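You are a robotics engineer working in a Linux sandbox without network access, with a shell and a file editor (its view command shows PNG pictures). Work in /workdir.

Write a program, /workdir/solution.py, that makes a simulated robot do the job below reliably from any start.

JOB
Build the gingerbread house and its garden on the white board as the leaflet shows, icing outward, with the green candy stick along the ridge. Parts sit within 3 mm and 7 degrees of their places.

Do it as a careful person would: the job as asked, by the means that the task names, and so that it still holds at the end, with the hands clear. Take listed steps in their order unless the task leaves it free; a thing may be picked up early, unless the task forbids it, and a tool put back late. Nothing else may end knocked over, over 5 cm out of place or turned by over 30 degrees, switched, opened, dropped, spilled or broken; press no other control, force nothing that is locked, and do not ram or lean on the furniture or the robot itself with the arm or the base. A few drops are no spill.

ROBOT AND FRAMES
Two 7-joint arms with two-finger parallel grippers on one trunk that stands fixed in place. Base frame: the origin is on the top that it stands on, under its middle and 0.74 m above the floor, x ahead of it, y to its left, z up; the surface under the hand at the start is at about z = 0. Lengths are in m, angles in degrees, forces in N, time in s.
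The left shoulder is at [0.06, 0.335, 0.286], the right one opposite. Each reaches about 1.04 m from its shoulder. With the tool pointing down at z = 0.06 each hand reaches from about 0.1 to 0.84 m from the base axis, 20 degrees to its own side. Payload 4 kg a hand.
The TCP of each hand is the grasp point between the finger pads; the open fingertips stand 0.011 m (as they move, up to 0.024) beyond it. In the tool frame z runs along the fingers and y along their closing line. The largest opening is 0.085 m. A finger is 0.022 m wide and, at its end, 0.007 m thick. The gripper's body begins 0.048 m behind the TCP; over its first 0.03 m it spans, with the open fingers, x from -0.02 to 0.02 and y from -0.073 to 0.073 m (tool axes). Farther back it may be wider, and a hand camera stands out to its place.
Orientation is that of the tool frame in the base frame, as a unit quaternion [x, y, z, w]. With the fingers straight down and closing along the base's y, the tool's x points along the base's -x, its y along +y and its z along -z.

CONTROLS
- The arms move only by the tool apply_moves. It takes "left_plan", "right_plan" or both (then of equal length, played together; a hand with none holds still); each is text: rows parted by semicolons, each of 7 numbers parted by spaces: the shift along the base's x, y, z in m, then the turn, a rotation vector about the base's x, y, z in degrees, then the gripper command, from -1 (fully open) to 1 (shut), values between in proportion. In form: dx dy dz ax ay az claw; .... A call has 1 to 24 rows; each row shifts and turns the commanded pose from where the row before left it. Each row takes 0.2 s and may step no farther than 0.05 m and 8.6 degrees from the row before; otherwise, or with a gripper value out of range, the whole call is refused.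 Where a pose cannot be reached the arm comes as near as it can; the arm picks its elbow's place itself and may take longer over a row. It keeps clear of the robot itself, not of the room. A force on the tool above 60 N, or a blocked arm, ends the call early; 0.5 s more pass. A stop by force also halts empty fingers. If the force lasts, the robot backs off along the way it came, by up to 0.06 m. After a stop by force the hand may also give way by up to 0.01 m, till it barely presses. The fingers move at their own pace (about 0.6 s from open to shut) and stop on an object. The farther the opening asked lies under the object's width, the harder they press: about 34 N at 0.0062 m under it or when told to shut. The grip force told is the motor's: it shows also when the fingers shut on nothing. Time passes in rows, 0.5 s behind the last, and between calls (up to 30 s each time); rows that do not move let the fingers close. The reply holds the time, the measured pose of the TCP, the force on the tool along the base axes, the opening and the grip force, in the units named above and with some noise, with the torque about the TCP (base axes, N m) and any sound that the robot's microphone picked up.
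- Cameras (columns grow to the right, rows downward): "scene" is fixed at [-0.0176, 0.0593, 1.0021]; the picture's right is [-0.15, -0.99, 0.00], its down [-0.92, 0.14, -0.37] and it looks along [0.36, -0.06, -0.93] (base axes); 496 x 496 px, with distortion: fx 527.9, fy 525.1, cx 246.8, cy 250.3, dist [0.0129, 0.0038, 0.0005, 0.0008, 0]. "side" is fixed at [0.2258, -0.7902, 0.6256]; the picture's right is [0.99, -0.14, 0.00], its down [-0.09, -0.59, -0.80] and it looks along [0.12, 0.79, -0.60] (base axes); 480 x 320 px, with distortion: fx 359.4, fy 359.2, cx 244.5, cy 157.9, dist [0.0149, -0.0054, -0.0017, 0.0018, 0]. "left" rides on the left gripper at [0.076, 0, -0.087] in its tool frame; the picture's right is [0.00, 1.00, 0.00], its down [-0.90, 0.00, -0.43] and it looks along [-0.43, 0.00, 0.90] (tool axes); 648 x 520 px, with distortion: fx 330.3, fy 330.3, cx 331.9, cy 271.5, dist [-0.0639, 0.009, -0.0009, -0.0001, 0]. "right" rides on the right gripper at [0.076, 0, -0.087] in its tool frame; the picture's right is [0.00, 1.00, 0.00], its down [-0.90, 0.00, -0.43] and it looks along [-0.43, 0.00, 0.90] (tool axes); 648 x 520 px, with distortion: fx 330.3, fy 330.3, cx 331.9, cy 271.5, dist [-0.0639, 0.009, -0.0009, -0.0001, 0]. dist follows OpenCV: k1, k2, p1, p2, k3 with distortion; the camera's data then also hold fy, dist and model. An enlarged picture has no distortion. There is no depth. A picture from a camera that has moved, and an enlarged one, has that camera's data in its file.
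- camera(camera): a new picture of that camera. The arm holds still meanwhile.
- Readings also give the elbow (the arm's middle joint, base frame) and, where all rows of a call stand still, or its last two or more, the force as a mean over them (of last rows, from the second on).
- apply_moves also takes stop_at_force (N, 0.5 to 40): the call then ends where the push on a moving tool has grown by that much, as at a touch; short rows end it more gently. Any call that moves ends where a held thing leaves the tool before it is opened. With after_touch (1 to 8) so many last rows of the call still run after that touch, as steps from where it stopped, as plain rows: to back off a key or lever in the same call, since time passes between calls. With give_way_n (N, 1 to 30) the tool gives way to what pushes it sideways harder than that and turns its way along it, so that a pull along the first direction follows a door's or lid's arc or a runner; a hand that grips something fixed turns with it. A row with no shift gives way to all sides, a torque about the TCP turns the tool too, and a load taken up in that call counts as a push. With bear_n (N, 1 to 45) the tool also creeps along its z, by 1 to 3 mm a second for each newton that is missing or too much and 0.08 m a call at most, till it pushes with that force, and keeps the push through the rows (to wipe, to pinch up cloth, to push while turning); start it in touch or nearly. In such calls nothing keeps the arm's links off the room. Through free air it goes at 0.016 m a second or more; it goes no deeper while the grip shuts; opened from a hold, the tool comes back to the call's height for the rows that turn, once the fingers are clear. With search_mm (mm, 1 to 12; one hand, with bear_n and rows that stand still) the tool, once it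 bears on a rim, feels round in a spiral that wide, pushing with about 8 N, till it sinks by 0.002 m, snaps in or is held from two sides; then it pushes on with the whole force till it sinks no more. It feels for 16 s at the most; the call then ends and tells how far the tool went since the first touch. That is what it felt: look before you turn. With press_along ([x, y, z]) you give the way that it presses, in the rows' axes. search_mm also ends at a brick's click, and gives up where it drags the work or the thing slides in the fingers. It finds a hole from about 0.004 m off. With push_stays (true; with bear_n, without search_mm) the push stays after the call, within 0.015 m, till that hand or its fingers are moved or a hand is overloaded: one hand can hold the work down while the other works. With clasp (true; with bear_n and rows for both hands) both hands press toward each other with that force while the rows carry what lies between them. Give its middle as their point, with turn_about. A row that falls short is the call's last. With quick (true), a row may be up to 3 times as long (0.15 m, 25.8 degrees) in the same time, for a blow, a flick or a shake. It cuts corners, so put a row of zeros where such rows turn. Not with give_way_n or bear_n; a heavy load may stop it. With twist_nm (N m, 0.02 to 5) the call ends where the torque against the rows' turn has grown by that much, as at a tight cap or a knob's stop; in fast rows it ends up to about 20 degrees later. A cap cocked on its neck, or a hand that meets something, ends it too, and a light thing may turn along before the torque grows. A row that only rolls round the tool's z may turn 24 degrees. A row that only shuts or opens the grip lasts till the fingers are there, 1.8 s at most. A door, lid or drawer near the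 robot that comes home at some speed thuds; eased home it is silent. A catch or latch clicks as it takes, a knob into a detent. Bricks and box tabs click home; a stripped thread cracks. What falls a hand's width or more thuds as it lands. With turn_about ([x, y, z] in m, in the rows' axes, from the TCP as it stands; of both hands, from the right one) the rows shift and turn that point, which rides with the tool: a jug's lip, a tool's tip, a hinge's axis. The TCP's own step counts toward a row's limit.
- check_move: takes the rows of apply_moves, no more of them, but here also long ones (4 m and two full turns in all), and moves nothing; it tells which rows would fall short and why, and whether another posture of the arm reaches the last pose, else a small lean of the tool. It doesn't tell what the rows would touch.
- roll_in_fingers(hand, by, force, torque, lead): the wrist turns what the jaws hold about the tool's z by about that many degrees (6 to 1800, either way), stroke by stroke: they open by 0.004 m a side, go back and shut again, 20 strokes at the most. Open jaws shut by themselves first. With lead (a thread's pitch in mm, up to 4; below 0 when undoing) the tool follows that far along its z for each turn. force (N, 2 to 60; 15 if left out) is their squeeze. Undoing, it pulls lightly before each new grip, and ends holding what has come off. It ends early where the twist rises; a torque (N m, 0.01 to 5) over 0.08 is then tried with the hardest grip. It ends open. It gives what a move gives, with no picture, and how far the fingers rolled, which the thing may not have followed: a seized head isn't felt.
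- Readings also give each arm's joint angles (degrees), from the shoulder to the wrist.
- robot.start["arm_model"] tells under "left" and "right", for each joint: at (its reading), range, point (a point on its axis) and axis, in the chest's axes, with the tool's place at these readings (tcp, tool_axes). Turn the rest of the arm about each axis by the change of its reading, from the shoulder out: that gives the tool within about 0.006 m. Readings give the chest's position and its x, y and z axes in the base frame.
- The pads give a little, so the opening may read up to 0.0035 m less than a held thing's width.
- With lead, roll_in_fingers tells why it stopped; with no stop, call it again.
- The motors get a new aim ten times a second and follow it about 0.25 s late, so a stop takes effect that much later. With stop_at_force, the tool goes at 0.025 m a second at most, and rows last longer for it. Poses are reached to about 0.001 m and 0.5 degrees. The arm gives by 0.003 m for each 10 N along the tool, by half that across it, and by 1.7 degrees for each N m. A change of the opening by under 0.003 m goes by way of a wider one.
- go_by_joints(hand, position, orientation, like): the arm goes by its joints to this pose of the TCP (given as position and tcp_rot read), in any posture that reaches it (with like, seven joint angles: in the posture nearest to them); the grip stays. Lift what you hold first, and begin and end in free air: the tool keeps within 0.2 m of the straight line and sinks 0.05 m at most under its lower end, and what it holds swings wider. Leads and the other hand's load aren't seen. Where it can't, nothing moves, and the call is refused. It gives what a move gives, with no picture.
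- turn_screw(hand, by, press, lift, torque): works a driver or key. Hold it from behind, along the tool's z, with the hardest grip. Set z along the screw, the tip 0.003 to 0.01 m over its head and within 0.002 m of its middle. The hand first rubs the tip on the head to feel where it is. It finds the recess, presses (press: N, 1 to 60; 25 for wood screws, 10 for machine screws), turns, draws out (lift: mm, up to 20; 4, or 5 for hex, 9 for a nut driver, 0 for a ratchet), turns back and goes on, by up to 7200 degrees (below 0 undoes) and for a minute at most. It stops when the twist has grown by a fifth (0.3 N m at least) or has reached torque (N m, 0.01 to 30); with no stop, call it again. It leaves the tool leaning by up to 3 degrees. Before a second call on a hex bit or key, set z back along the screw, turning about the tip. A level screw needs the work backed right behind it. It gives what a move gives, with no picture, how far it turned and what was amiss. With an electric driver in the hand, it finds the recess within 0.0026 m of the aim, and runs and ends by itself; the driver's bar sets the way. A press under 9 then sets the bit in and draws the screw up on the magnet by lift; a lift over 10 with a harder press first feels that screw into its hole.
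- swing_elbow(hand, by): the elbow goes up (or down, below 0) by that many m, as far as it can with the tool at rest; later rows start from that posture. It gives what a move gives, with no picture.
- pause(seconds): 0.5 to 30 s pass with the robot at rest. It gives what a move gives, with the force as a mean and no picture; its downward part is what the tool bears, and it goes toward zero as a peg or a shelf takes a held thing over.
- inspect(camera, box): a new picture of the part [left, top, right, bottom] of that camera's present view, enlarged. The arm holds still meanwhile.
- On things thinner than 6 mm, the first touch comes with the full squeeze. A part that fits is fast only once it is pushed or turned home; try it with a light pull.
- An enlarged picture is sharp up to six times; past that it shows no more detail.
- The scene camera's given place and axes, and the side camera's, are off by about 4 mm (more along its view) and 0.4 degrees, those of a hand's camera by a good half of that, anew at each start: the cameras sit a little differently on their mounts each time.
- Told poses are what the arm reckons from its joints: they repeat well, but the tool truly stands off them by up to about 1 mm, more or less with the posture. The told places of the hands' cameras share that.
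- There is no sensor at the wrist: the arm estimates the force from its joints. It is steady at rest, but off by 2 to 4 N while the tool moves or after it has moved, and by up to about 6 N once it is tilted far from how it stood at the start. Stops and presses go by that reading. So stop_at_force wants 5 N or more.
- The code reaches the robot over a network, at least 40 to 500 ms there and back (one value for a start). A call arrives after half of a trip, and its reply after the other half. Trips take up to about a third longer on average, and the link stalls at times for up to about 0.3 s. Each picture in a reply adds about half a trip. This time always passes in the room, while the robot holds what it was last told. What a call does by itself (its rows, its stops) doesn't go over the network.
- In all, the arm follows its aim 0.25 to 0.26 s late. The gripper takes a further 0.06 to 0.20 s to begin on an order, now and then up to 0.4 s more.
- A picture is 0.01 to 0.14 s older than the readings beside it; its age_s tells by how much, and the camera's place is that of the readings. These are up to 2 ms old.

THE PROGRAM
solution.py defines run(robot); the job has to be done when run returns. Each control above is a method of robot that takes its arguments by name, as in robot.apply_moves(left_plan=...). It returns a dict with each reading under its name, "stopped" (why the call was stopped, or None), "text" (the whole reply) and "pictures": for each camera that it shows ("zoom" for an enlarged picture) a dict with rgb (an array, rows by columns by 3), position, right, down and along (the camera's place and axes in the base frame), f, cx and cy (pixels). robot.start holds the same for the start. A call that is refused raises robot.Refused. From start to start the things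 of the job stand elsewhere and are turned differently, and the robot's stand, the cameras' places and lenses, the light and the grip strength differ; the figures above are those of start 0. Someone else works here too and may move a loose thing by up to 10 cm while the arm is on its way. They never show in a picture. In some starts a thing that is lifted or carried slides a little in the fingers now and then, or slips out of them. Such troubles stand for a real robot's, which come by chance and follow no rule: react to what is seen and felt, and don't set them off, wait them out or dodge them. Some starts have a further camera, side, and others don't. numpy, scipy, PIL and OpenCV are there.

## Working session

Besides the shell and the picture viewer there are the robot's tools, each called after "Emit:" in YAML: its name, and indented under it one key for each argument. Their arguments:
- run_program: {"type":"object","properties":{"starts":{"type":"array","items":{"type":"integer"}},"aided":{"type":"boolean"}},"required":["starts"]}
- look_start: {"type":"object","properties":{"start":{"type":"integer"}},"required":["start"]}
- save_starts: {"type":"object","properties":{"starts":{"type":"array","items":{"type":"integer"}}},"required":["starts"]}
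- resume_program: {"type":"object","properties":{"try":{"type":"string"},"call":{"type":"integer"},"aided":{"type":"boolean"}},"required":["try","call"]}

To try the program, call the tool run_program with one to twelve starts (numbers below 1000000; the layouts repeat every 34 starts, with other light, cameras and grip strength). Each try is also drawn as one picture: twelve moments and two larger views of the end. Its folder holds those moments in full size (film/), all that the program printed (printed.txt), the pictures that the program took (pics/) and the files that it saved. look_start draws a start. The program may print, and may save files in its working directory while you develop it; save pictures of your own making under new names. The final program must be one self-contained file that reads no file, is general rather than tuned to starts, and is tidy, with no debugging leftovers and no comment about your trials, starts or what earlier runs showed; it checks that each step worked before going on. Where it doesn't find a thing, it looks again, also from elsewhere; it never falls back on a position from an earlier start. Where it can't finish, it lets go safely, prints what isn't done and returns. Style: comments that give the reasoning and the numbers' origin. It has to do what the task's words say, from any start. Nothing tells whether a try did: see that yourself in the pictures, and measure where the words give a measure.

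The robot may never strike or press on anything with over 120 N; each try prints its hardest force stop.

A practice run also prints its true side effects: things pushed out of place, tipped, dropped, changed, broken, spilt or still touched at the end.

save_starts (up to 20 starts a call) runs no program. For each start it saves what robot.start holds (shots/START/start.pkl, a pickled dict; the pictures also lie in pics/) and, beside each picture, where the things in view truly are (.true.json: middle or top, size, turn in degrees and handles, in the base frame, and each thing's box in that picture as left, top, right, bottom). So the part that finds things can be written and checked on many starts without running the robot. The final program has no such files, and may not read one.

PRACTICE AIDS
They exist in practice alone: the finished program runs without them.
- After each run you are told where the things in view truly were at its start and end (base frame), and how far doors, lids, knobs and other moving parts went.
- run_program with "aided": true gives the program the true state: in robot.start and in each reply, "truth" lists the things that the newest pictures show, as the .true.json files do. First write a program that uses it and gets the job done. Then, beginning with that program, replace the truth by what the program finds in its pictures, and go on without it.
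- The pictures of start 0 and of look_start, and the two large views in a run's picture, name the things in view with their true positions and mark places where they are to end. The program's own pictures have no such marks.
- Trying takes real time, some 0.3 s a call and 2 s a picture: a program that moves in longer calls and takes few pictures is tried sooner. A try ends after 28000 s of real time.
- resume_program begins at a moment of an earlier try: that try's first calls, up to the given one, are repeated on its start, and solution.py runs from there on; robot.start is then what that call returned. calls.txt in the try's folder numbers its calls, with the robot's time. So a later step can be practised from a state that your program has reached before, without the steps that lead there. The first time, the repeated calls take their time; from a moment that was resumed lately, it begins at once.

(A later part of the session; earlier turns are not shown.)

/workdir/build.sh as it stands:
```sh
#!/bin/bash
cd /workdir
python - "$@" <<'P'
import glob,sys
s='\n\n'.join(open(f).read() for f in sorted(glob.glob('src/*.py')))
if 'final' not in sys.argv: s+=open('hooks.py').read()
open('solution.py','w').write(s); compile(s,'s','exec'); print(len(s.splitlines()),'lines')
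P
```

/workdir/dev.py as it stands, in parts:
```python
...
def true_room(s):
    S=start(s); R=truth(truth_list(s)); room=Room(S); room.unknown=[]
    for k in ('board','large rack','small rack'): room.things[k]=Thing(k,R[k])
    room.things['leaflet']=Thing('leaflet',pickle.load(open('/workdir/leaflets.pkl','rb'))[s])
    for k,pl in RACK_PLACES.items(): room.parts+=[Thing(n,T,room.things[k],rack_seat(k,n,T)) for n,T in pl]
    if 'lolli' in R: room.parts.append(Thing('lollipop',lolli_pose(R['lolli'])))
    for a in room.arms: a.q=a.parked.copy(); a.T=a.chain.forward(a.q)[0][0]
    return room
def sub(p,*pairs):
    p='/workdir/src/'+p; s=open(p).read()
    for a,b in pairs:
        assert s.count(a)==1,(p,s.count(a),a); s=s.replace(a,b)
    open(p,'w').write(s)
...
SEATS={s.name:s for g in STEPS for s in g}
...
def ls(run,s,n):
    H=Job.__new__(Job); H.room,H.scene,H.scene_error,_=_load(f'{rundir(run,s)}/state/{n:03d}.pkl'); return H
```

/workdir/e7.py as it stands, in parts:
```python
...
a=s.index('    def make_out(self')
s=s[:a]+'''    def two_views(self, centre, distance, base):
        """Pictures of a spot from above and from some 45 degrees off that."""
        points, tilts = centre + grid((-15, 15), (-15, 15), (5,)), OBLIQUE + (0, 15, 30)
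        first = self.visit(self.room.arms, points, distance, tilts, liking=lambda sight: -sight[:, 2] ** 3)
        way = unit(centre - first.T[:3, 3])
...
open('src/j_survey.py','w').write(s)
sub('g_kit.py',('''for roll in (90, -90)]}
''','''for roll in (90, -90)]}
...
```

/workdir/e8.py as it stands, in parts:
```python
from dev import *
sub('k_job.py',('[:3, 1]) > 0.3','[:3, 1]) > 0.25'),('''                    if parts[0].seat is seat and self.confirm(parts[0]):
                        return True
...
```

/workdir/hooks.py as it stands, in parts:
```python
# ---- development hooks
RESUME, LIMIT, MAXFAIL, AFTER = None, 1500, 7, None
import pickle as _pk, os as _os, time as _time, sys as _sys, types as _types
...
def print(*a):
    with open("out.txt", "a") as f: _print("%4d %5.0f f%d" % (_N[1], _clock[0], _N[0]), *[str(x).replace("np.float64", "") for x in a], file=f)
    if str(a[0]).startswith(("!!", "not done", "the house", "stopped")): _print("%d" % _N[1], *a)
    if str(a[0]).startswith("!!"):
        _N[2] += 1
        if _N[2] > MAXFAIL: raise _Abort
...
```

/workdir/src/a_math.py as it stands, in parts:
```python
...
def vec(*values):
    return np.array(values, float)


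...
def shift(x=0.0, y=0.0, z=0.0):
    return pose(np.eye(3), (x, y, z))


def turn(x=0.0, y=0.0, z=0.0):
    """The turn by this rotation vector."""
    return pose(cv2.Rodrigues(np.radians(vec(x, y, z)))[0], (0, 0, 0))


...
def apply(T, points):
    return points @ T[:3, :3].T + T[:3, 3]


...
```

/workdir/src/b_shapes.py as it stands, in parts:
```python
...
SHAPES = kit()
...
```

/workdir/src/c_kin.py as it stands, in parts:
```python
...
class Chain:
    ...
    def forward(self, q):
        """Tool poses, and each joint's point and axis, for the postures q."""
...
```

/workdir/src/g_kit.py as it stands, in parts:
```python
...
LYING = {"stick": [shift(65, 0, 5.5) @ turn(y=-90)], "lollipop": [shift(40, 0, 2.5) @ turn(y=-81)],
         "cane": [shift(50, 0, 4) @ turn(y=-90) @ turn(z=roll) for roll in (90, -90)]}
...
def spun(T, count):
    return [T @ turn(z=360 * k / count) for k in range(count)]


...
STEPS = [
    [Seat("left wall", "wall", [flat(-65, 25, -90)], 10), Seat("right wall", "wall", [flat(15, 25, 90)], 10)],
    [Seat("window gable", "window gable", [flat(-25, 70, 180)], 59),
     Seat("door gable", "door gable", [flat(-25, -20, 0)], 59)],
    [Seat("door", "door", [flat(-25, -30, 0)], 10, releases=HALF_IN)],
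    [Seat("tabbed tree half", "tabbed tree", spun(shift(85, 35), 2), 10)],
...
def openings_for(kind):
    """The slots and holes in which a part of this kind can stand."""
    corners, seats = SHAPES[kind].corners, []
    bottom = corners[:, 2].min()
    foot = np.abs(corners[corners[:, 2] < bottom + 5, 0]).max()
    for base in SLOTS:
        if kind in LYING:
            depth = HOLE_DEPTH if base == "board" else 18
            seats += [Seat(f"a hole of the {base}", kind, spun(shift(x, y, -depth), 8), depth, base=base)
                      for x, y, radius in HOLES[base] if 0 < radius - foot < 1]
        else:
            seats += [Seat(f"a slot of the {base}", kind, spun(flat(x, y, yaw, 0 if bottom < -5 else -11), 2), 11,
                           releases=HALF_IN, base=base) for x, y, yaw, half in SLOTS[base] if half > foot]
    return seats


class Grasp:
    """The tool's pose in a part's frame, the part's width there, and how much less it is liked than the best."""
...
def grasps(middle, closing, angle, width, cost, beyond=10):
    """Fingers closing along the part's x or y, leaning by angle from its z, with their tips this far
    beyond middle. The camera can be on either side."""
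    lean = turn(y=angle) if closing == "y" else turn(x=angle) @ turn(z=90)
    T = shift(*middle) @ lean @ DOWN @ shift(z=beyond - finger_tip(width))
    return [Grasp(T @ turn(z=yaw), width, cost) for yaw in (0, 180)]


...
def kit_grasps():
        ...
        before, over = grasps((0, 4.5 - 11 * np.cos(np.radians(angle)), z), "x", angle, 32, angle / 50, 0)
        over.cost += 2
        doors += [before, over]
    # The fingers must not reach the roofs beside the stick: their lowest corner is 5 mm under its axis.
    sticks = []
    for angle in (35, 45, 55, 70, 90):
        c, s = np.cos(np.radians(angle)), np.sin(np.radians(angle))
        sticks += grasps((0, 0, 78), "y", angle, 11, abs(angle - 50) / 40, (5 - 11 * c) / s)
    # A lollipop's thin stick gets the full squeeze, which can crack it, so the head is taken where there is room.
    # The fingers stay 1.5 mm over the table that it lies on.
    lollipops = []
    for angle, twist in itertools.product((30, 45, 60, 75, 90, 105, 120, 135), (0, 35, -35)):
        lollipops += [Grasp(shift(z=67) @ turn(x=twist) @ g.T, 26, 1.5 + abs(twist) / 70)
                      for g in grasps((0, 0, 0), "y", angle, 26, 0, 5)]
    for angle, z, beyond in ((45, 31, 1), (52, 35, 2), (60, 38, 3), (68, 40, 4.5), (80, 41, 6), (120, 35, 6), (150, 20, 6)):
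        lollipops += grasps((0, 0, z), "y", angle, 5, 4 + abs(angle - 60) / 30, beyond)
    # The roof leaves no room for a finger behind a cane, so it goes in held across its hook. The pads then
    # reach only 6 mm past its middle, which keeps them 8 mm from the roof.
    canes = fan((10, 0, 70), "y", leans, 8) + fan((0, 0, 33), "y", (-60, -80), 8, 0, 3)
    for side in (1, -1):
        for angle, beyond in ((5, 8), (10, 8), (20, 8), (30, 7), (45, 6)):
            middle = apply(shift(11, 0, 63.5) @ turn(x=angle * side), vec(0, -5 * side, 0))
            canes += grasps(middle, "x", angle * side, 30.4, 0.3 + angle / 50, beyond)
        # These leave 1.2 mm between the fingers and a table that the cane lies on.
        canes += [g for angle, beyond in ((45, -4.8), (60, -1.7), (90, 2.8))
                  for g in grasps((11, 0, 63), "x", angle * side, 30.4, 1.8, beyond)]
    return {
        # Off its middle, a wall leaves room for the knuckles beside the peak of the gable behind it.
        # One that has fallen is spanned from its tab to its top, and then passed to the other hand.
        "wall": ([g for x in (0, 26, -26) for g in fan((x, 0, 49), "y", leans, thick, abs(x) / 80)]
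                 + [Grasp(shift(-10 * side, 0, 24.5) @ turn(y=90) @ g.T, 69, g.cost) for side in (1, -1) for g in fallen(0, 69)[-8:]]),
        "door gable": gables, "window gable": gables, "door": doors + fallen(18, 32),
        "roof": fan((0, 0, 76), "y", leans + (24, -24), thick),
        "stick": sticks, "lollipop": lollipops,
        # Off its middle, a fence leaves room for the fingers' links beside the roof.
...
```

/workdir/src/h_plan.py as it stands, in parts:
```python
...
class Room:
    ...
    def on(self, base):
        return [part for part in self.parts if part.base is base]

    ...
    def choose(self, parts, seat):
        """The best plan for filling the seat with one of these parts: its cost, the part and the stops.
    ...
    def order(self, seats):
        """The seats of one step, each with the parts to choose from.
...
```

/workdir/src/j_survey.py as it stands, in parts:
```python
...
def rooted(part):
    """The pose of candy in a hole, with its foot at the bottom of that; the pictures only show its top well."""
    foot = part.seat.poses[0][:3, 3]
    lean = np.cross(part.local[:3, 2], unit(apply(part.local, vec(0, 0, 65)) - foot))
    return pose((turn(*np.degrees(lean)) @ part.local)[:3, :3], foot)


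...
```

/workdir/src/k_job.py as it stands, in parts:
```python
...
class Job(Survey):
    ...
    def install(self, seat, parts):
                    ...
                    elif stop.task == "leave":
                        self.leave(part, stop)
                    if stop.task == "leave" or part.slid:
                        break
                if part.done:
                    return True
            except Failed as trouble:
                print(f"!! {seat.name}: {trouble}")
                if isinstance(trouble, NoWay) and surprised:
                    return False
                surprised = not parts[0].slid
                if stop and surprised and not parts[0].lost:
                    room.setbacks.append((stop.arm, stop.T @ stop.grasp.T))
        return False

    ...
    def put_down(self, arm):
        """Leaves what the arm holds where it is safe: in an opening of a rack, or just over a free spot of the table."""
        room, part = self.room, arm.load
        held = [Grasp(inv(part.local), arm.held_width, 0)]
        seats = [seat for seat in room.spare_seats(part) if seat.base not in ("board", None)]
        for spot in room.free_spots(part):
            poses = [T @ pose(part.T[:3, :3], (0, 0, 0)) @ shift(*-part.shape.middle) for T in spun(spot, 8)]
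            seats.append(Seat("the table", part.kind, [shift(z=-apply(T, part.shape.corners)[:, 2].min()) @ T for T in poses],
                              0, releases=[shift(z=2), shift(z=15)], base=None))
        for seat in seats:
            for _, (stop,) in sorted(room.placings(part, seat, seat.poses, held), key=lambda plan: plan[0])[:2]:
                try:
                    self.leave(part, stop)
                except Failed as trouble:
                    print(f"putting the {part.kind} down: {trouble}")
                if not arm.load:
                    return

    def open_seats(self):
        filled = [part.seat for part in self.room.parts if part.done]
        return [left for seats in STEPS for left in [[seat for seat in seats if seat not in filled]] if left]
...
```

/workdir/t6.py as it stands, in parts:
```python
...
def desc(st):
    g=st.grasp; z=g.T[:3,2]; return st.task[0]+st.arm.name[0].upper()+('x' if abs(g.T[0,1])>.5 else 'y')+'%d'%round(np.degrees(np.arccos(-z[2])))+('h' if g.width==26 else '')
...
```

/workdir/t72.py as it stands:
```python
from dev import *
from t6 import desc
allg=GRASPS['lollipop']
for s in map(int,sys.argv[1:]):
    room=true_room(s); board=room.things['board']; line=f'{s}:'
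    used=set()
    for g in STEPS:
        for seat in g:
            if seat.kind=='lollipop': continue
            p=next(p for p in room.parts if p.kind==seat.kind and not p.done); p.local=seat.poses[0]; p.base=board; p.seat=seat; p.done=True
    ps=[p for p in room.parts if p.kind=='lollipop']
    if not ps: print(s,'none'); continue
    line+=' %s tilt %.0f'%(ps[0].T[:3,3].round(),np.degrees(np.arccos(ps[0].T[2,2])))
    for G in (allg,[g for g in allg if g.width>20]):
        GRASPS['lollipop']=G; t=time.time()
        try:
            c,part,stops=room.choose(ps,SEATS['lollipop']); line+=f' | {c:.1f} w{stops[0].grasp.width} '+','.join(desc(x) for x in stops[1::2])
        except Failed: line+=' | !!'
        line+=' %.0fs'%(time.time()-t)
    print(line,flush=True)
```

```bash
cd /workdir; export OMP_NUM_THREADS=1; python - <<'E'
from dev import *
sub('g_kit.py',('''    # A lollipop's thin stick gets the full squeeze, which can crack it, so the head is taken where there is room.
    # The fingers stay 1.5 mm over the table that it lies on.
    lollipops = []
    for angle, twist in itertools.product((30, 45, 60, 75, 90, 105, 120, 135), (0, 35, -35)):
        lollipops += [Grasp(shift(z=67) @ turn(x=twist) @ g.T, 26, 1.5 + abs(twist) / 70)
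                      for g in grasps((0, 0, 0), "y", angle, 26, 0, 5)]
    for angle, z, beyond in ((45, 31, 1), (52, 35, 2), (60, 38, 3), (68, 40, 4.5), (80, 41, 6), (120, 35, 6), (150, 20, 6)):
        lollipops += grasps((0, 0, z), "y", angle, 5, 4 + abs(angle - 60) / 30, beyond)
''','''    # A lollipop's thin stick gets the full squeeze, which can crack it, so the head is taken where there is room.
    # With the pads 4 mm off the head's middle, one finger can come down right beside the stick.
    # The fingers stay 1.5 mm over the table that it lies on.
    lollipops = []
    for angle, (twist, off) in itertools.product((30, 45, 60, 75, 90, 105, 120, 135),
                                                 ((0, 0), (35, 0), (-35, 0), (52, 4), (-52, 4))):
        lollipops += [Grasp(shift(z=67) @ turn(x=twist) @ g.T, 26, 1.5 + abs(twist) / 70 + off / 4)
                      for g in grasps((0, 0, off), "y", angle, 26, 0, 5)]
    for angle, z, beyond in ((45, 31, 1), (52, 35, 2), (60, 38, 3), (68, 40, 4.5), (80, 41, 6), (120, 35, 6), (150, 20, 6)):
        lollipops += grasps((0, 0, z), "y", angle, 5, 12 + abs(angle - 60) / 30, beyond)
'''),
('''            canes += grasps(middle, "x", angle * side, 30.4, 0.3 + angle / 50, beyond)
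        # These leave 1.2 mm between the fingers and a table that the cane lies on.
        canes += [g for angle, beyond in ((45, -4.8), (60, -1.7), (90, 2.8))
                  for g in grasps((11, 0, 63), "x", angle * side, 30.4, 1.8, beyond)]
''','''            across = grasps(middle, "x", angle * side, 30.4, 0.3 + angle / 50, beyond)
            # Taken askew, it can be got out again when its hook has come to point at the roof.
            canes += across + [Grasp(shift(11) @ turn(z=twist) @ shift(-11) @ g.T, 29.8, g.cost + 4)
                               for g in across for twist in (11, -11) if 10 <= angle <= 30]
        # These leave 1.2 mm between the fingers and a table that the cane lies on.
        for (x, z, width, cost), (angle, beyond) in itertools.product(((11, 63, 30.4, 1.8), (0, 24, 8, 4)),
                                                                      ((45, -4.8), (60, -1.7), (90, 2.8))):
            canes += grasps((x, 0, z), "x", angle * side, width, cost, beyond)
'''),
('''spun(shift(x, y, -depth), 8), depth, base=base)''','''spun(shift(x, y, -depth), 8), depth, base=base)'''))
E
cat > t86.py <<'E'
"""twisted canes: in the hole and in the hand"""
from dev import *
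from t6 import desc,virtual
for s in map(int,sys.argv[1:]):
    room=true_room(s); board=room.things['board']; line=f'{s}:'; t=time.time()
    for g in STEPS[:-1]:
        for seat in g:
            p=next(p for p in room.parts if p.kind==seat.kind and not p.done); p.local=seat.poses[0]; p.base=board; p.seat=seat; p.done=True
    for seat,ps in room.order(STEPS[-1])[:2]:
        ps=[p for p in ps if not p.done]
        c,part,stops=room.choose(ps,seat); line+=f' [{seat.name[:1]} {c:.1f} '+','.join(desc(x) for x in stops[1::2])+']'
        last=stops[-1]; arm=last.arm; line+=' hole'
        for yaw in (-18,-9,9,18):
            part.local=seat.poses[0]@turn(z=yaw); part.base=board; part.seat=seat
            try: c,_,st=room.choose([part],seat); line+=' %.0f/%d'%(c,len(st))
            except Failed: line+=' !!'
        line+=' hand'
        for yaw in (-18,-10,10,18):
            part.local=inv(last.grasp.T)@shift(11)@turn(z=yaw)@shift(-11); part.base=arm; part.seat=None; arm.load=part; arm.held_width=29.2; arm.q=last.before; arm.T=arm.chain.forward(arm.q)[0][0]; arm.width=29.2
            try: c,_,st=room.choose([part],seat); line+=' %.0f/%d'%(c,len(st))
            except Failed: line+=' !!'
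        arm.load=None; arm.q=arm.parked.copy(); arm.T=arm.chain.forward(arm.q)[0][0]; arm.width=85
        part.local=seat.poses[0]; part.base=board; part.seat=seat; part.done=True
    print(line,'%.0fs'%(time.time()-t),flush=True)
E
(timeout 550 python t86.py 0 1 2 3 4 5 6 7 8 10 11 12 > o1.txt 2>&1 &  timeout 550 python t72.py 28 0 1 2 3 4 5 6 7 8 9 10 11 12 13 14 15 16 17 18 19 20 21 22 23 24 25 26 27 29 30 31 32 33 > o2.txt 2>&1; wait); cat o1.txt o2.txt
```

```text
0: [l 1.5 lLx20] hole 7/2 2/2 2/2 2/2 hand 1/2 0/2 0/2 2/2 [r 1.6 lLx10] hole 2/2 2/2 2/2 7/2 hand 2/2 0/2 2/4 2/4 12s
1: [l 1.6 lLx20] hole 3/2 2/2 2/2 2/2 hand 1/2 0/2 0/2 2/2 [r 1.3 lRx20] hole 2/2 2/2 2/2 3/2 hand 2/2 0/2 0/2 1/2 5s
2: [l 1.4 lRx20] hole 3/2 2/2 1/2 2/2 hand 1/2 0/2 0/2 2/2 [r 1.8 lLx10] hole 2/2 1/2 2/2 3/2 hand 2/2 0/2 2/4 2/4 10s
3: [l 1.6 lLx20] hole 3/2 2/2 2/2 2/2 hand 1/2 0/2 0/2 2/2 [r 1.6 lLx10] hole 2/2 2/2 2/2 3/2 hand 2/2 0/2 2/4 2/4 10s
4: [r 2.7 lRx10] hole 2/2 2/2 2/2 4/2 hand 3/2 2/2 15/6 15/6 [l 1.7 lLx20] hole 4/2 2/2 2/2 2/2 hand 1/2 0/2 1/2 2/2 66s
5: [l 1.7 lLx20] hole 7/2 2/2 2/2 2/2 hand 1/2 0/2 0/2 2/2 [r 2.4 lRx5] hole 2/2 2/2 2/2 7/2 hand 2/2 1/2 3/4 3/4 46s
6: [l 2.0 lLx10] hole 5/2 2/2 2/2 2/2 hand 3/4 3/4 1/2 2/2 [r 2.3 lRx10] hole 2/2 2/2 2/2 7/2 hand 2/2 0/2 2/4 2/4 20s
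7: [l 1.5 lRx20] hole 7/2 2/2 1/2 2/2 hand 1/2 0/2 1/2 2/2 [r 4.3 lLy45,lLx20] hole 2/2 1/2 2/2 3/2 hand 2/2 0/2 0/2 1/2 32s
8: [l 1.7 lLx20] hole 7/2 2/2 2/2 2/2 hand 2/2 1/2 0/2 2/2 [r 1.5 lRx10] hole 2/2 2/2 2/2 6/4 hand 2/2 1/2 3/4 3/4 15s
10: [l 1.7 lLx10] hole 3/2 2/2 1/2 2/2 hand 2/4 2/4 0/2 2/2 [r 2.3 lLx10] hole 2/2 2/2 2/2 5/2 hand 3/2 1/2 3/4 3/4 24s
11: [l 2.3 lLx10] hole 10/4 2/2 2/2 3/2 hand 4/4 4/4 0/2 2/2 [r 1.5 lRx45] hole 3/2 2/2 2/2 3/2 hand 1/2 0/2 1/2 3/2 14s
12: [l 1.7 lLx20] hole 7/2 2/2 2/2 2/2 hand 1/2 0/2 0/2 2/2 [r 1.5 lRx10] hole 2/2 2/2 2/2 6/4 hand 2/2 1/2 3/4 3/4 19s
28: [ 499. -419.    2.] tilt 81 | 4.9 w26 lRy58h 5s | 4.9 w26 lRy58h 4s
0: [ 383. -358.    2.] tilt 81 | 3.5 w26 lLy78h 2s | 3.5 w26 lLy78h 3s
1: [458. -79.   2.] tilt 81 | 2.6 w26 lLy75h 1s | 2.6 w26 lLy75h 1s
2: [ 303. -382.    2.] tilt 81 | 2.7 w26 lLy60h 1s | 2.7 w26 lLy60h 1s
3: [ 37. 150.   2.] tilt 81 | 2.8 w26 lRy75h 1s | 2.8 w26 lRy75h 1s
4: [ 187. -233.    2.] tilt 81 | 4.3 w26 lLy60h 7s | 4.3 w26 lLy60h 6s
5: [  53. -449.    2.] tilt 81 | 4.9 w26 lRy45h 4s | 4.9 w26 lRy45h 4s
6: [ 97. -76.   2.] tilt 81 | 2.9 w26 lLy45h 1s | 2.9 w26 lLy45h 1s
7: [ 524. -185.    2.] tilt 81 | 2.6 w26 lRy75h 1s | 2.6 w26 lRy75h 1s
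8: [  82. -156.    2.] tilt 81 | 6.3 w26 lLy60h 19s | 6.3 w26 lLy60h 18s
9: [132.  54.   2.] tilt 81 | 3.1 w26 lLy45h 1s | 3.1 w26 lLy45h 1s
10: [ 423. -107.    2.] tilt 81 | 2.8 w26 lRy45h 1s | 2.8 w26 lRy45h 1s
11: [ 280. -520.    2.] tilt 81 | 4.6 w26 lRy58h 6s | 4.6 w26 lRy58h 6s
12: [118.  86.   2.] tilt 81 | 3.3 w26 lRy75h 2s | 3.3 w26 lRy75h 2s
13: [ 186. -234.    2.] tilt 81 | 3.7 w26 lLy78h 1s | 3.7 w26 lLy78h 1s
14: [ 230. -357.    2.] tilt 81 | 2.6 w26 lRy45h 1s | 2.6 w26 lRy45h 1s
15: [  62. -257.    2.] tilt 81 | 3.0 w26 lLy45h 1s | 3.0 w26 lLy45h 1s
16: [71. 30.  3.] tilt 81 | 2.8 w26 lLy45h 1s | 2.8 w26 lLy45h 1s
17: [ 177. -514.    2.] tilt 81 | 4.7 w26 lRy78h 5s | 4.7 w26 lRy78h 5s
18: [ 409. -489.    3.] tilt 81 | 2.4 w26 lRy60h 1s | 2.4 w26 lRy60h 1s
19: [ 405. -497.    2.] tilt 81 | 3.3 w26 lRy78h 1s | 3.3 w26 lRy78h 1s
20: [ 229. -124.    2.] tilt 81 | 3.0 w26 lLy75h 1s | 3.0 w26 lLy75h 1s
21: [132. -62.   2.] tilt 81 | 3.3 w26 lLy75h 2s | 3.3 w26 lLy75h 2s
22: [  -7. -179.    2.] tilt 81 | 3.0 w26 lRy45h 1s | 3.0 w26 lRy45h 1s
23: [ 99. -58.   2.] tilt 81 | 4.3 w26 lLy75h 5s | 4.3 w26 lLy75h 4s
24: [ 478. -562.    2.] tilt 81 | 2.5 w26 lRy75h 1s | 2.5 w26 lRy75h 1s
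25: [ 372. -102.    2.] tilt 81 | 3.7 w26 lRy78h 1s | 3.7 w26 lRy78h 1s
26: [ 397. -352.  102.] tilt 180 | 6.4 w26 lRy135h,lRy45h 5s | 6.4 w26 lRy135h,lRy45h 5s
27: [153. -75.   2.] tilt 81 | 4.1 w26 lRy66h 5s | 4.1 w26 lRy66h 5s
29: [ 408. -171.    2.] tilt 81 | 3.5 w26 lRy75h 1s | 3.5 w26 lRy75h 1s
30: [ 376. -355.    2.] tilt 81 | 2.5 w26 lRy75h 1s | 2.5 w26 lRy75h 1s
31: [ 479. -154.    2.] tilt 81 | 2.5 w26 lRy75h 1s | 2.5 w26 lRy75h 1s
32: [194.  94.   2.] tilt 81 | 2.7 w26 lRy75h 1s | 2.7 w26 lRy75h 1s
33: [  69. -111.    2.] tilt 81 | 4.5 w26 lLy75h 7s | 4.5 w26 lLy75h 6s
```

```bash
cd /workdir; export OMP_NUM_THREADS=1; python - <<'E'
from dev import *
sub('g_kit.py',('''        lollipops += [Grasp(shift(z=67) @ turn(x=twist) @ g.T, 26, 1.5 + abs(twist) / 70 + off / 4)
                      for g in grasps((0, 0, off), "y", angle, 26, 0, 5)]
''','''        lollipops += [Grasp(shift(z=67) @ turn(x=twist) @ g.T, 26, 1.5 + abs(twist) / 70 + off / 4)
                      for g in grasps(apply(turn(y=angle), vec(-off, 0, 0)), "y", angle, 26, 0, 5)]
'''))
E
cat > t87.py <<'E'
from dev import *
from t6 import desc
H=ls(37,113,490); room=H.room
arm=next(a for a in room.arms if a.load); part=arm.load; part.shape=SHAPES['cane']
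for p in room.parts:
    if p.seat and not hasattr(p.seat,'hole'): p.seat.hole=p.kind in LYING and p.seat.depth>10
t=time.time()
try: c,_,st=room.choose([part],SEATS['left cane']); print(c,[(s.task,s.arm.name,s.seat and s.seat.name,s.grasp.width) for s in st])
except Failed: print('!!')
print(time.time()-t)
E
python t87.py; ls runs/037_start122/state runs/037_start130/state; cat > t88.py <<'E'
from dev import *
from t6 import desc
s,n,name=int(sys.argv[1]),int(sys.argv[2]),sys.argv[3]
H=ls(37,s,n); room=H.room; seat=SEATS[name]
for p in room.parts:
    p.shape=SHAPES[p.kind]
    if p.seat and not hasattr(p.seat,'hole'): p.seat.hole=p.kind in LYING and p.seat.depth>10
parts=[p for p in room.parts if p.kind==seat.kind and not p.done]
for p in parts:
    if p.seat and p.seat.hole: p.local=rooted(p)
t=time.time()
try: c,_,st=room.choose(parts,seat); print(c,[(s.task,s.arm.name,s.seat and s.seat.name,s.grasp.width,round(s.grasp.cost,1)) for s in st])
except Failed: print('!!')
print(time.time()-t)
E
python t72.py 28 11 27
```

```text
12.738531624604983 [('hold', 'left', None, 30.0), ('offer', 'left', None, 30.0), ('take', 'right', None, 8), ('leave', 'right', 'the table', 8), ('take', 'right', 'the table', 30.4), ('leave', 'right', 'left cane', 30.4)]
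11.292117834091187
runs/037_start122/state:
053.pkl
077.pkl
109.pkl
130.pkl
152.pkl
213.pkl
246.pkl
267.pkl
293.pkl
330.pkl
356.pkl
383.pkl
418.pkl
444.pkl
471.pkl

runs/037_start130/state:
029.pkl
052.pkl
075.pkl
101.pkl
122.pkl
171.pkl
196.pkl
222.pkl
242.pkl
265.pkl
289.pkl
309.pkl
336.pkl
359.pkl
491.pkl
659.pkl
672.pkl
685.pkl
700.pkl
717.pkl
28: [ 499. -419.    2.] tilt 81 | 5.5 w26 lRy64h 5s | 5.5 w26 lRy64h 4s
11: [ 280. -520.    2.] tilt 81 | 4.7 w26 lRy55h 6s | 4.7 w26 lRy55h 6s
27: [153. -75.   2.] tilt 81 | 4.1 w26 lRy66h 6s | 4.1 w26 lRy66h 5s
```

```bash
cd /workdir; export OMP_NUM_THREADS=1; python t88.py 122 471 "right cane"; awk '$1>=400' runs/037_start130/out.txt | grep -v "refit\|held\|line\| in \|fingers" | head -30 | cut -c1-200; python t88.py 130 491 lollipop; grep -n "plan lollipop" runs/037_start1*/out.txt | cut -c1-170
```

```text
6.486622017112074 [('take', 'right', 'right cane', 29.8, 4.7), ('leave', 'right', 'right cane', 29.8, 4.7)]
2.9449760913848877
 400   845 f147  at [-0.1  0.3  0.5  0.   0.2 -0.2]
 401   847 f147  grip 30.4 24.4 30.4 23.4
 484   949 f171  verify 1 [ 2.  -0.6 -0.5 -1.   2.4 -6.1]
 491   969 f173  verify 2 [ 0.8 -1.1  0.2 -0.3  5.2 -2. ]
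 491   969 f173 plan lollipop 5.7 [('leave', 'right', 'lollipop')] 5 [-0.87  0.   -0.5 ] [-2.  0. 37.]
 497   983 f174  at [ 0.8 -0.4  0.2  0.   0.   0.3]
 498   984 f174  grip 5.0 0 3.6 34.9
 504   994 f178  measured [ 0.5 -0.1 -0.3  0.1  0.3  0.2]
 504   994 f178 plan lollipop 0.6 [('leave', 'right', 'lollipop')] 3.6 [-0.86  0.   -0.5 ] [-2.  0. 36.]
 511  1007 f185  measured [ 0.1  0.1  0.4  0.  -1.2  0.1]
 511  1007 f185 plan lollipop 0.6 [('leave', 'right', 'lollipop')] 3.6 [-0.87  0.   -0.49] [-2. -0. 36.]
 531  1041 f199  verify 3 [ 0.2  3.8  1.5 -1.3  3.3 -0.5]
 531  1041 f199 plan lollipop 1.7 [('leave', 'right', 'lollipop')] 26 [-0.5   0.   -0.87] [-2.  0. 63.]
 537  1057 f201  at [-1.  -0.1 -0.4 -0.4  0.2  0.3]
 538  1058 f201  grip 26.0 20.0 22.8 13.1
 581  1109 f213 !! lollipop: it didn't go in
 589  1119 f221  measured [-1.9  2.6 -3.1 -3.  -7.   3.9]
 589  1119 f221 plan lollipop 0.3 [('leave', 'right', 'lollipop')] 22.8 [-0.39  0.06 -0.92] [-4.  1. 59.]
 650  1203 f245  verify 3 [-4.3 -0.6  1.7 -0.5 -9.5 -2.8]
 650  1203 f245 plan lollipop 1.7 [('leave', 'right', 'lollipop')] 26 [-0.71  0.   -0.71] [-4.  0. 63.]
 656  1216 f247  at [-0.2  0.1 -0.3  0.1 -0.3 -0.2]
 657  1217 f247  grip 26.0 20.0 20.4 0.0
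 664  1227 f247 over board 0.89 0.88 [2. 1.]
 664  1227 f247 over large rack 1.0 1.0 [5. 0.]
 664  1227 f247 over small rack 1.0 1.0 [5. 0.]
 664  1227 f247 over leaflet 1.0 0.61 [63.  1.]
 664  1227 f247 plan lollipop 1.8 [('leave', 'right', 'lollipop')] 26 [-0.5   0.   -0.87] [-2.  0. 63.]
 669  1245 f249  at [-0.2  0.2 -0.  -0.1  0.2  0.1]
 670  1246 f249  grip 26.0 20.0 20.4 0.0
 677  1257 f249 over board 0.89 0.88 [3. 1.]
5.037121314534614 [('take', 'right', None, 26, 3.2), ('leave', 'right', 'lollipop', 26, 3.2)]
4.718265056610107
runs/037_start104/out.txt:240: 364   752 f136 plan lollipop 2.4 [('leave', 'left', 'lollipop')] 26 [-0.87  0.   -0.5 ] [-4.  0. 65.]
runs/037_start104/out.txt:249: 380   796 f141 plan lollipop 0.1 [('leave', 'left', 'lollipop')] 23.900000000000002 [-0.86  0.04 -0.51] [-4.  1. 64.]
runs/037_start104/out.txt:295: 460   901 f166 plan lollipop 3.3 [('leave', 'left', 'the table'), ('take', 'left', 'the table'), ('leave', 'left', 'lollipop')] 23.90000000
runs/037_start104/out.txt:304: 477   932 f171 plan lollipop 2.2 [('leave', 'left', 'lollipop')] 26 [-0.97  0.   -0.26] [-5.  0. 66.]
runs/037_start104/out.txt:313: 490   960 f176 plan lollipop 0.4 [('leave', 'left', 'lollipop')] 23.900000000000002 [-0.96 -0.05 -0.28] [-5. -1. 65.]
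runs/037_start110/out.txt:292: 420   690 f165 plan lollipop 6.1 [('leave', 'left', 'the table'), ('take', 'right', 'the table'), ('leave', 'right', 'lollipop')] 26 [-0.97
runs/037_start110/out.txt:301: 434   731 f170 plan lollipop 3.9 [('leave', 'left', 'the table'), ('take', 'right', 'the table'), ('leave', 'right', 'lollipop')] 23.900000
runs/037_start110/out.txt:308: 450   756 f173 plan lollipop 2.5 [('leave', 'right', 'lollipop')] 26 [-0.87  0.   -0.5 ] [-4.  0. 65.]
runs/037_start110/out.txt:317: 465   787 f178 plan lollipop 0.1 [('leave', 'right', 'lollipop')] 23.900000000000002 [-0.86 -0.01 -0.51] [-4. -0. 64.]
runs/037_start116/out.txt:253: 379   682 f142 plan lollipop 2.5 [('leave', 'right', 'lollipop')] 26 [-0.71  0.   -0.71] [-4.  0. 63.]
runs/037_start116/out.txt:262: 390   700 f147 plan lollipop 0.3 [('leave', 'right', 'lollipop')] 24.0 [-0.71  0.01 -0.7 ] [-3.  0. 63.]
runs/037_start119/out.txt:261: 375   630 f147 plan lollipop 4.7 [('leave', 'right', 'lollipop')] 26 [-0.97  0.15 -0.21] [-5.  1. 66.]
runs/037_start119/out.txt:270: 386   649 f152 plan lollipop 0.4 [('leave', 'right', 'lollipop')] 25.2 [-0.95  0.23 -0.22] [-5.  2. 64.]
runs/037_start123/out.txt:259: 394   785 f143 plan lollipop 3.3 [('leave', 'left', 'lollipop')] 26 [-0.97  0.   -0.26] [-5.  0. 66.]
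runs/037_start123/out.txt:268: 409   823 f148 plan lollipop 1.0 [('leave', 'left', 'lollipop')] 24.1 [-0.95 -0.   -0.3 ] [-5.  0. 65.]
runs/037_start128/out.txt:258: 387   730 f142 plan lollipop 6.3 [('leave', 'left', 'the table'), ('take', 'right', 'the table'), ('leave', 'right', 'lollipop')] 26 [-0.87
runs/037_start128/out.txt:267: 403   769 f147 plan lollipop 3.7 [('leave', 'left', 'the table'), ('take', 'right', 'the table'), ('leave', 'right', 'lollipop')] 24.1 [-0.
runs/037_start128/out.txt:274: 420   797 f150 plan lollipop 2.3 [('leave', 'right', 'lollipop')] 26 [-0.71  0.   -0.71] [-4.  0. 63.]
runs/037_start128/out.txt:283: 437   838 f155 plan lollipop 0.1 [('leave', 'right', 'lollipop')] 24.1 [-0.71  0.01 -0.7 ] [-3.  0. 64.]
runs/037_start130/out.txt:311: 491   969 f173 plan lollipop 5.7 [('leave', 'right', 'lollipop')] 5 [-0.87  0.   -0.5 ] [-2.  0. 37.]
runs/037_start130/out.txt:320: 504   994 f178 plan lollipop 0.6 [('leave', 'right', 'lollipop')] 3.6 [-0.86  0.   -0.5 ] [-2.  0. 36.]
runs/037_start130/out.txt:330: 511  1007 f185 plan lollipop 0.6 [('leave', 'right', 'lollipop')] 3.6 [-0.87  0.   -0.49] [-2. -0. 36.]
runs/037_start130/out.txt:348: 531  1041 f199 plan lollipop 1.7 [('leave', 'right', 'lollipop')] 26 [-0.5   0.   -0.87] [-2.  0. 63.]
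runs/037_start130/out.txt:385: 589  1119 f221 plan lollipop 0.3 [('leave', 'right', 'lollipop')] 22.8 [-0.39  0.06 -0.92] [-4.  1. 59.]
runs/037_start130/out.txt:423: 650  1203 f245 plan lollipop 1.7 [('leave', 'right', 'lollipop')] 26 [-0.71  0.   -0.71] [-4.  0. 63.]
runs/037_start130/out.txt:433: 664  1227 f247 plan lollipop 1.8 [('leave', 'right', 'lollipop')] 26 [-0.5   0.   -0.87] [-2.  0. 63.]
runs/037_start130/out.txt:443: 677  1257 f249 plan lollipop 1.9 [('leave', 'right', 'lollipop')] 26 [-0.5   0.   -0.87] [-2.  0. 63.]
runs/037_start130/out.txt:453: 690  1287 f251 plan lollipop 1.9 [('leave', 'left', 'lollipop')] 26 [-0.5   0.   -0.87] [-2.  0. 63.]
runs/037_start130/out.txt:463: 707  1334 f253 plan lollipop 1.9 [('leave', 'left', 'lollipop')] 26 [-0.5   0.   -0.87] [-2.  0. 63.]
runs/037_start132/out.txt:268: 383   703 f172 plan lollipop 2.2 [('leave', 'right', 'lollipop')] 26 [-0.97  0.   -0.26] [-5.  0. 66.]
runs/037_start132/out.txt:277: 398   735 f177 plan lollipop 0.4 [('leave', 'right', 'lollipop')] 24.299999999999997 [-0.95  0.11 -0.28] [-5.  1. 64.]
runs/037_start135/out.txt:245: 354   664 f134 plan lollipop 4.8 [('leave', 'left', 'lollipop')] 26 [-0.97  0.   -0.26] [-5.  0. 66.]
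runs/037_start135/out.txt:254: 371   711 f139 plan lollipop 1.5 [('leave', 'left', 'lollipop')] 24.5 [-0.96 -0.03 -0.3 ] [-5. -0. 65.]
runs/037_start135/out.txt:267: 390   750 f147 plan lollipop 1.7 [('leave', 'left', 'lollipop')] 26 [-0.5   0.   -0.87] [-2.  0. 63.]
```

```bash
cd /workdir; export OMP_NUM_THREADS=1; python - <<'E'
from dev import *
sub('k_job.py',('''                if isinstance(trouble, NoWay) and surprised:
                    return False
''','''                if isinstance(trouble, NoWay) and surprised:
                    if parts[0].base not in room.arms or not self.put_down(parts[0].base):
                        return False
'''),('''                if not arm.load:
                    return

''','''                if not arm.load:
                    return True
        return False

'''))
E
sed -i 's/RESUME, LIMIT, MAXFAIL, AFTER = None, 1500, 7, None/RESUME, LIMIT, MAXFAIL, AFTER = None, 1500, 10, None/' hooks.py; ./build.sh; cat mk.sh; cat mock.py
```

```text
2611 lines
#!/bin/bash
# mk.sh start ONLY events...
s=$1; o=$2; shift 2
echo "== $s $o $*: $(ONLY="$o" timeout 560 python mock.py $s "$@" 2>&1 | grep -v '^$' | tail -8 | cut -c1-170 | tr '\n' '|')"
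grep "made out\|strays\|plan \|measured" runs/999_start$s/out.txt | cut -c1-210 | tail -${TAIL:-7}
"""kinematic stand-in for the robot: python mock.py start [event ...]; events: slide:N drop:N move:N (N = number of the grip)"""
import os,sys,types,shutil,time
import dev as D
from dev import np,cv2,Rotation,shift,turn,inv,apply,pose,vec,flat,unit
def surface(shape):
    pts=[np.linspace(a,b,int(np.linalg.norm(a-b))+2) for a,b in shape.edges]
    if len(shape.faces)<70 or shape is D.SHAPES['roof']:
        loops=shape.faces[0][0]; g=D.grid(np.arange(-70,70,2.),np.arange(-10,110,2.))
        ins=np.array([cv2.pointPolygonTest(loops[0][:,[0,2]].astype(np.float32),tuple(p),False)>0 for p in g])
        pts+=[np.insert(g[ins],1,y,1) for y in (-3.3,3.3)]
    return np.vstack(pts)
SURF={k:surface(s) for k,s in D.SHAPES.items() if k not in D.REST_HEIGHT}
class Mock:
    class Refused(Exception): pass
    def __init__(s,n,events):
        s.start=D.start(n); s.w=D.true_room(n); s.events=events; s.clock=0; s.grips=0; s.rng=np.random.default_rng(n+int(os.environ.get('SEED',0))); s.timer=None
        for a in s.w.arms: a.read(s.start); a.grip=0
        s.arms={a.name:a for a in s.w.arms}; s.warned=set()
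    def reply(s,stopped=None):
        r={'clock':s.clock,'stopped':stopped,'text':'','pictures':{}}
        for h,a in s.arms.items():
            r.update({h+'_position':a.T[:3,3]/1000,h+'_tcp_rot':Rotation.from_matrix(a.T[:3,:3]).as_quat(),h+'_joint angles':a.q,h+'_gripper_width':a.width/1000,h+'_ft_force':[0,0,0],h+'_grasp_force':a.grip})
        return r
    def claw(s,a,c):
        w=85*(1-c)/2
        if a.load:
            if w>a.width:
                p=a.load; a.load=None; a.grip=0; a.width=w
                if p.base is a:
                    p.put(p.T)
                    for b in s.w.things.values():
                        if b.kind!='leaflet' and (np.abs(apply(inv(b.T)@p.T,p.shape.middle)[:2])<b.shape.corners.max(0)[:2]).all(): p.put(p.T,b)
                    for seat in D.SEATS.values():
                        if seat.kind==p.kind=='stick' and p.base is s.w.things['board'] and p.T[2,3]>100: p.local=shift(z=-4.5)@p.local
                        elif seat.kind==p.kind and p.base is s.w.things['board'] and D.near(p.local,seat.releases[-1]@seat.poses[0],3,3): p.local=seat.poses[0]
            return
        if w<a.width-.01:
            tip=D.finger_tip(w)
            for p in s.w.parts:
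                x=apply(inv(a.T)@p.T,SURF[p.kind]); x=x[(abs(x[:,0])<11)&(x[:,2]<tip)&(x[:,2]>tip-37)&(abs(x[:,1])<a.width/2+.5)]
                if len(x) and np.ptp(x[:,1])>w:
                    a.load=p; a.width=np.ptp(x[:,1]); a.grip=7; p.put(a.T@shift(y=-(x[:,1].max()+x[:,1].min())/2)@inv(a.T)@p.T,a); s.grips+=1; s.timer=14; return
        a.width=w
    def event(s,a):
        p=a.load
        for e in s.events:
            k,n=e.split(':')[:2]
            if int(n)!=s.grips: continue
            if k=='slide': p.put(shift(z=-7)@p.T,a)
            if k=='move':
                b=s.w.things[(e.split(':')+['board'])[2].replace('_',' ')]; b.local=shift(-50,20)@b.local@turn(z=12)
            if k=='drop':
                a.load=None; a.grip=0; a.width=85*(1-a.c)/2; c=apply(p.T,p.shape.middle); fixed=D.Solids(s.w.furniture(p)[1:]); own=D.Solids(p.boxes(np.eye(4)))
                mode=(e.split(':')+['table'])[2]; slabs=[t for t in s.w.things.values() if t.kind!='leaflet']; others=D.Solids([b for t in s.w.known() if t is not p and t not in slabs for b in t.boxes()]+D.POST)
                for j in range(9999):
                    T=flat(*(c[:2]+s.rng.normal(0,30+j/20,2)),s.rng.uniform(0,360))@(D.LYING[p.kind][s.rng.integers(len(D.LYING[p.kind]))] if p.kind in D.LYING else shift(z=3.3)@turn(x=s.rng.choice([90,-90]))@shift(*-p.shape.middle))
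                    m=apply(T,p.shape.middle)
                    if mode=='table' and own.gaps(T@own.T,fixed)[0]>8 and T[0,3]>130 and T[0,3]<520: break
                    if mode!='table':
                        b=next((b for b in slabs if (np.abs(apply(inv(b.T),m)[:2])<b.shape.corners.max(0)[:2]+(-5 if mode=='top' else 15)).all()),None)
                        if not b: continue
                        T=shift(z=b.T[2,3])@T
                        if mode=='lean':
                            T=shift(*m[:2],m[2]+b.T[2,3]*.55)@turn(*s.rng.normal(0,20,2))@shift(*-m[:2],-m[2]-b.T[2,3])@T
                            if not 0<own.gaps(T@own.T,fixed)[0]<1.5 or not 0<apply(T,p.shape.corners)[:,2].min()<1.5: continue
                        if own.gaps(T@own.T,others)[0]>8: break
                p.put(T); print('mock: dropped',p.kind,T[:3,3].round(),T[2,:3].round(1)); return 'lost'
    def apply_moves(s,**k):
        plans={h:np.array([r.split() for r in k[h+'_plan'].split(';')],float) for h in s.arms if h+'_plan' in k}
        for h,rows in plans.items():
            if len(rows)>24 or np.linalg.norm(rows[:,:3],axis=1).max()>.05 or np.linalg.norm(rows[:,3:6],axis=1).max()>8.6: raise s.Refused('row')
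            a=s.arms[h]; qs=[]
            for r in rows:
                a.T=D.moved(a.T,r[:6]*(1000,1000,1000,1,1,1)); q,ok=a.chain.refine(a.q[None],a.T[None],5); a.q=q[0]; a.c=r[6]; s.claw(a,r[6]); s.clock+=.2; qs.append(a.q)
                if a.load and s.timer is not None and r[:3].any():
                    s.timer-=1
                    if s.timer==0 and s.event(a): return s.reply('the held thing left')
            g=a.gaps(np.array(qs),D.Solids(s.w.furniture(*[p for p in s.w.parts if p is a.load or np.linalg.norm(apply(p.T,p.shape.middle)-a.T[:3,3])<p.shape.radius+25])),a.width).min()
            if g<-1.5: print('mock: collision',h,round(g,1),'at',round(s.clock))
        s.clock+=.7; return s.reply()
    def check_move(s,**k): return {'text':''}
    def picture(s,name,box=None):
        p=dict(s.start['pictures'][name]); p['dist']=None; size=vec(*p['rgb'].shape[1::-1])
        if name in s.arms:
            T=s.arms[name].T@D.HAND_CAMERA; p.update(position=T[:3,3]/1000,right=T[:3,0],down=T[:3,1],along=T[:3,2])
        if box:
            z=size[0]/(box[2]-box[0]); p.update(f=p['f']*z,cx=(p['cx']-box[0])*z,cy=(p['cy']-box[1])*z)
        q=dict(p,rgb=np.zeros((int(2*size[1]),int(2*size[0]),3),np.uint8),f=2*p['f'],cx=2*p['cx']+.5,cy=2*p['cy']+.5); v=D.View(q,name); E=inv(v.T)
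        bodies=[(t.shape,t.T) for t in s.w.known()]+[(s.w.backdrop,np.eye(4))]
        for a in s.w.arms: bodies+=[(D.finger_pads(a.width),a.T),(D.finger_bodies(a.width-.01),a.T)]
        for t in s.w.parts:
            if t.kind not in D.LYING:
                ice=D.Shape()
                for y in (-3.5,3.5)[:2 if 'tree' in t.kind or t.kind=='fence' else 1]:
                    for z in (12,22): ice.block((-10,y-.3,z+t.shape.middle[2]-17),(10,y+.3,z+t.shape.middle[2]-14),'white')
                bodies.append((ice.finish(),t.T))
        near,which,mat=D.render(v,[(sh,E@T) for sh,T in bodies])
        im=np.array([c[0] for c in D.COLOURS.values()],np.float32)[mat]
        gy,gx=np.gradient(near); n=np.dstack([gx*v.f,gy*v.f,near+1e-9]); im*=np.where(which<0,1,.85+.15*unit(n)@unit(vec(.5,.6,.6)))[...,None]
        for j,(sh,T) in enumerate(bodies):
            for m in sh.marks:
                k=np.zeros(which.shape,np.uint8); cv2.fillPoly(k,[np.round(np.clip(v.project(apply(T,m)),-9e3,9e3)*16).astype(np.int32)],1,shift=4); im[(k>0)&(which==j)]*=.4
        p['rgb']=np.clip(cv2.GaussianBlur(cv2.resize(im,None,fx=.5,fy=.5,interpolation=cv2.INTER_AREA),(0,0),.6)+s.rng.normal(0,1.5,p['rgb'].shape),0,255).astype(np.uint8); return p
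    def camera(s,camera): return {'pictures':{camera:s.picture(camera)},'text':''}
    def inspect(s,camera,box): return {'pictures':{'zoom':s.picture(camera,box)},'text':''}
if __name__=='__main__':
    n=int(sys.argv[1]); d=f'/workdir/runs/999_start{n}'; shutil.rmtree(d,ignore_errors=True); os.makedirs(d); os.chdir(d)
    R=Mock(n,sys.argv[2:]); M=types.ModuleType('solution'); exec(compile(open('/workdir/solution.py').read(),'solution.py','exec'),M.__dict__)
    if 'ONLY' in os.environ:
        keep=os.environ['ONLY'].split(','); M.STEPS[:]=[g for g in M.STEPS if any(k in s.name for s in g for k in keep)]
    M.run(R); B=R.w.things['board']; bad=[]
    for g in M.STEPS:
        for seat in g:
            e=min((D.apart(B.T@T@shift(*p.shape.middle),p.T@shift(*p.shape.middle))[0] for p in R.w.parts if p.kind==seat.kind for T in seat.poses))
            if e>2.5: bad.append((seat.name,round(e,1),[(inv(B.T)@p.T@shift(*p.shape.middle))[:3,3].round(1) for p in R.w.parts if p.kind==seat.kind]))
    print('mock',n,'clock',round(R.clock),'bad',bad)
```

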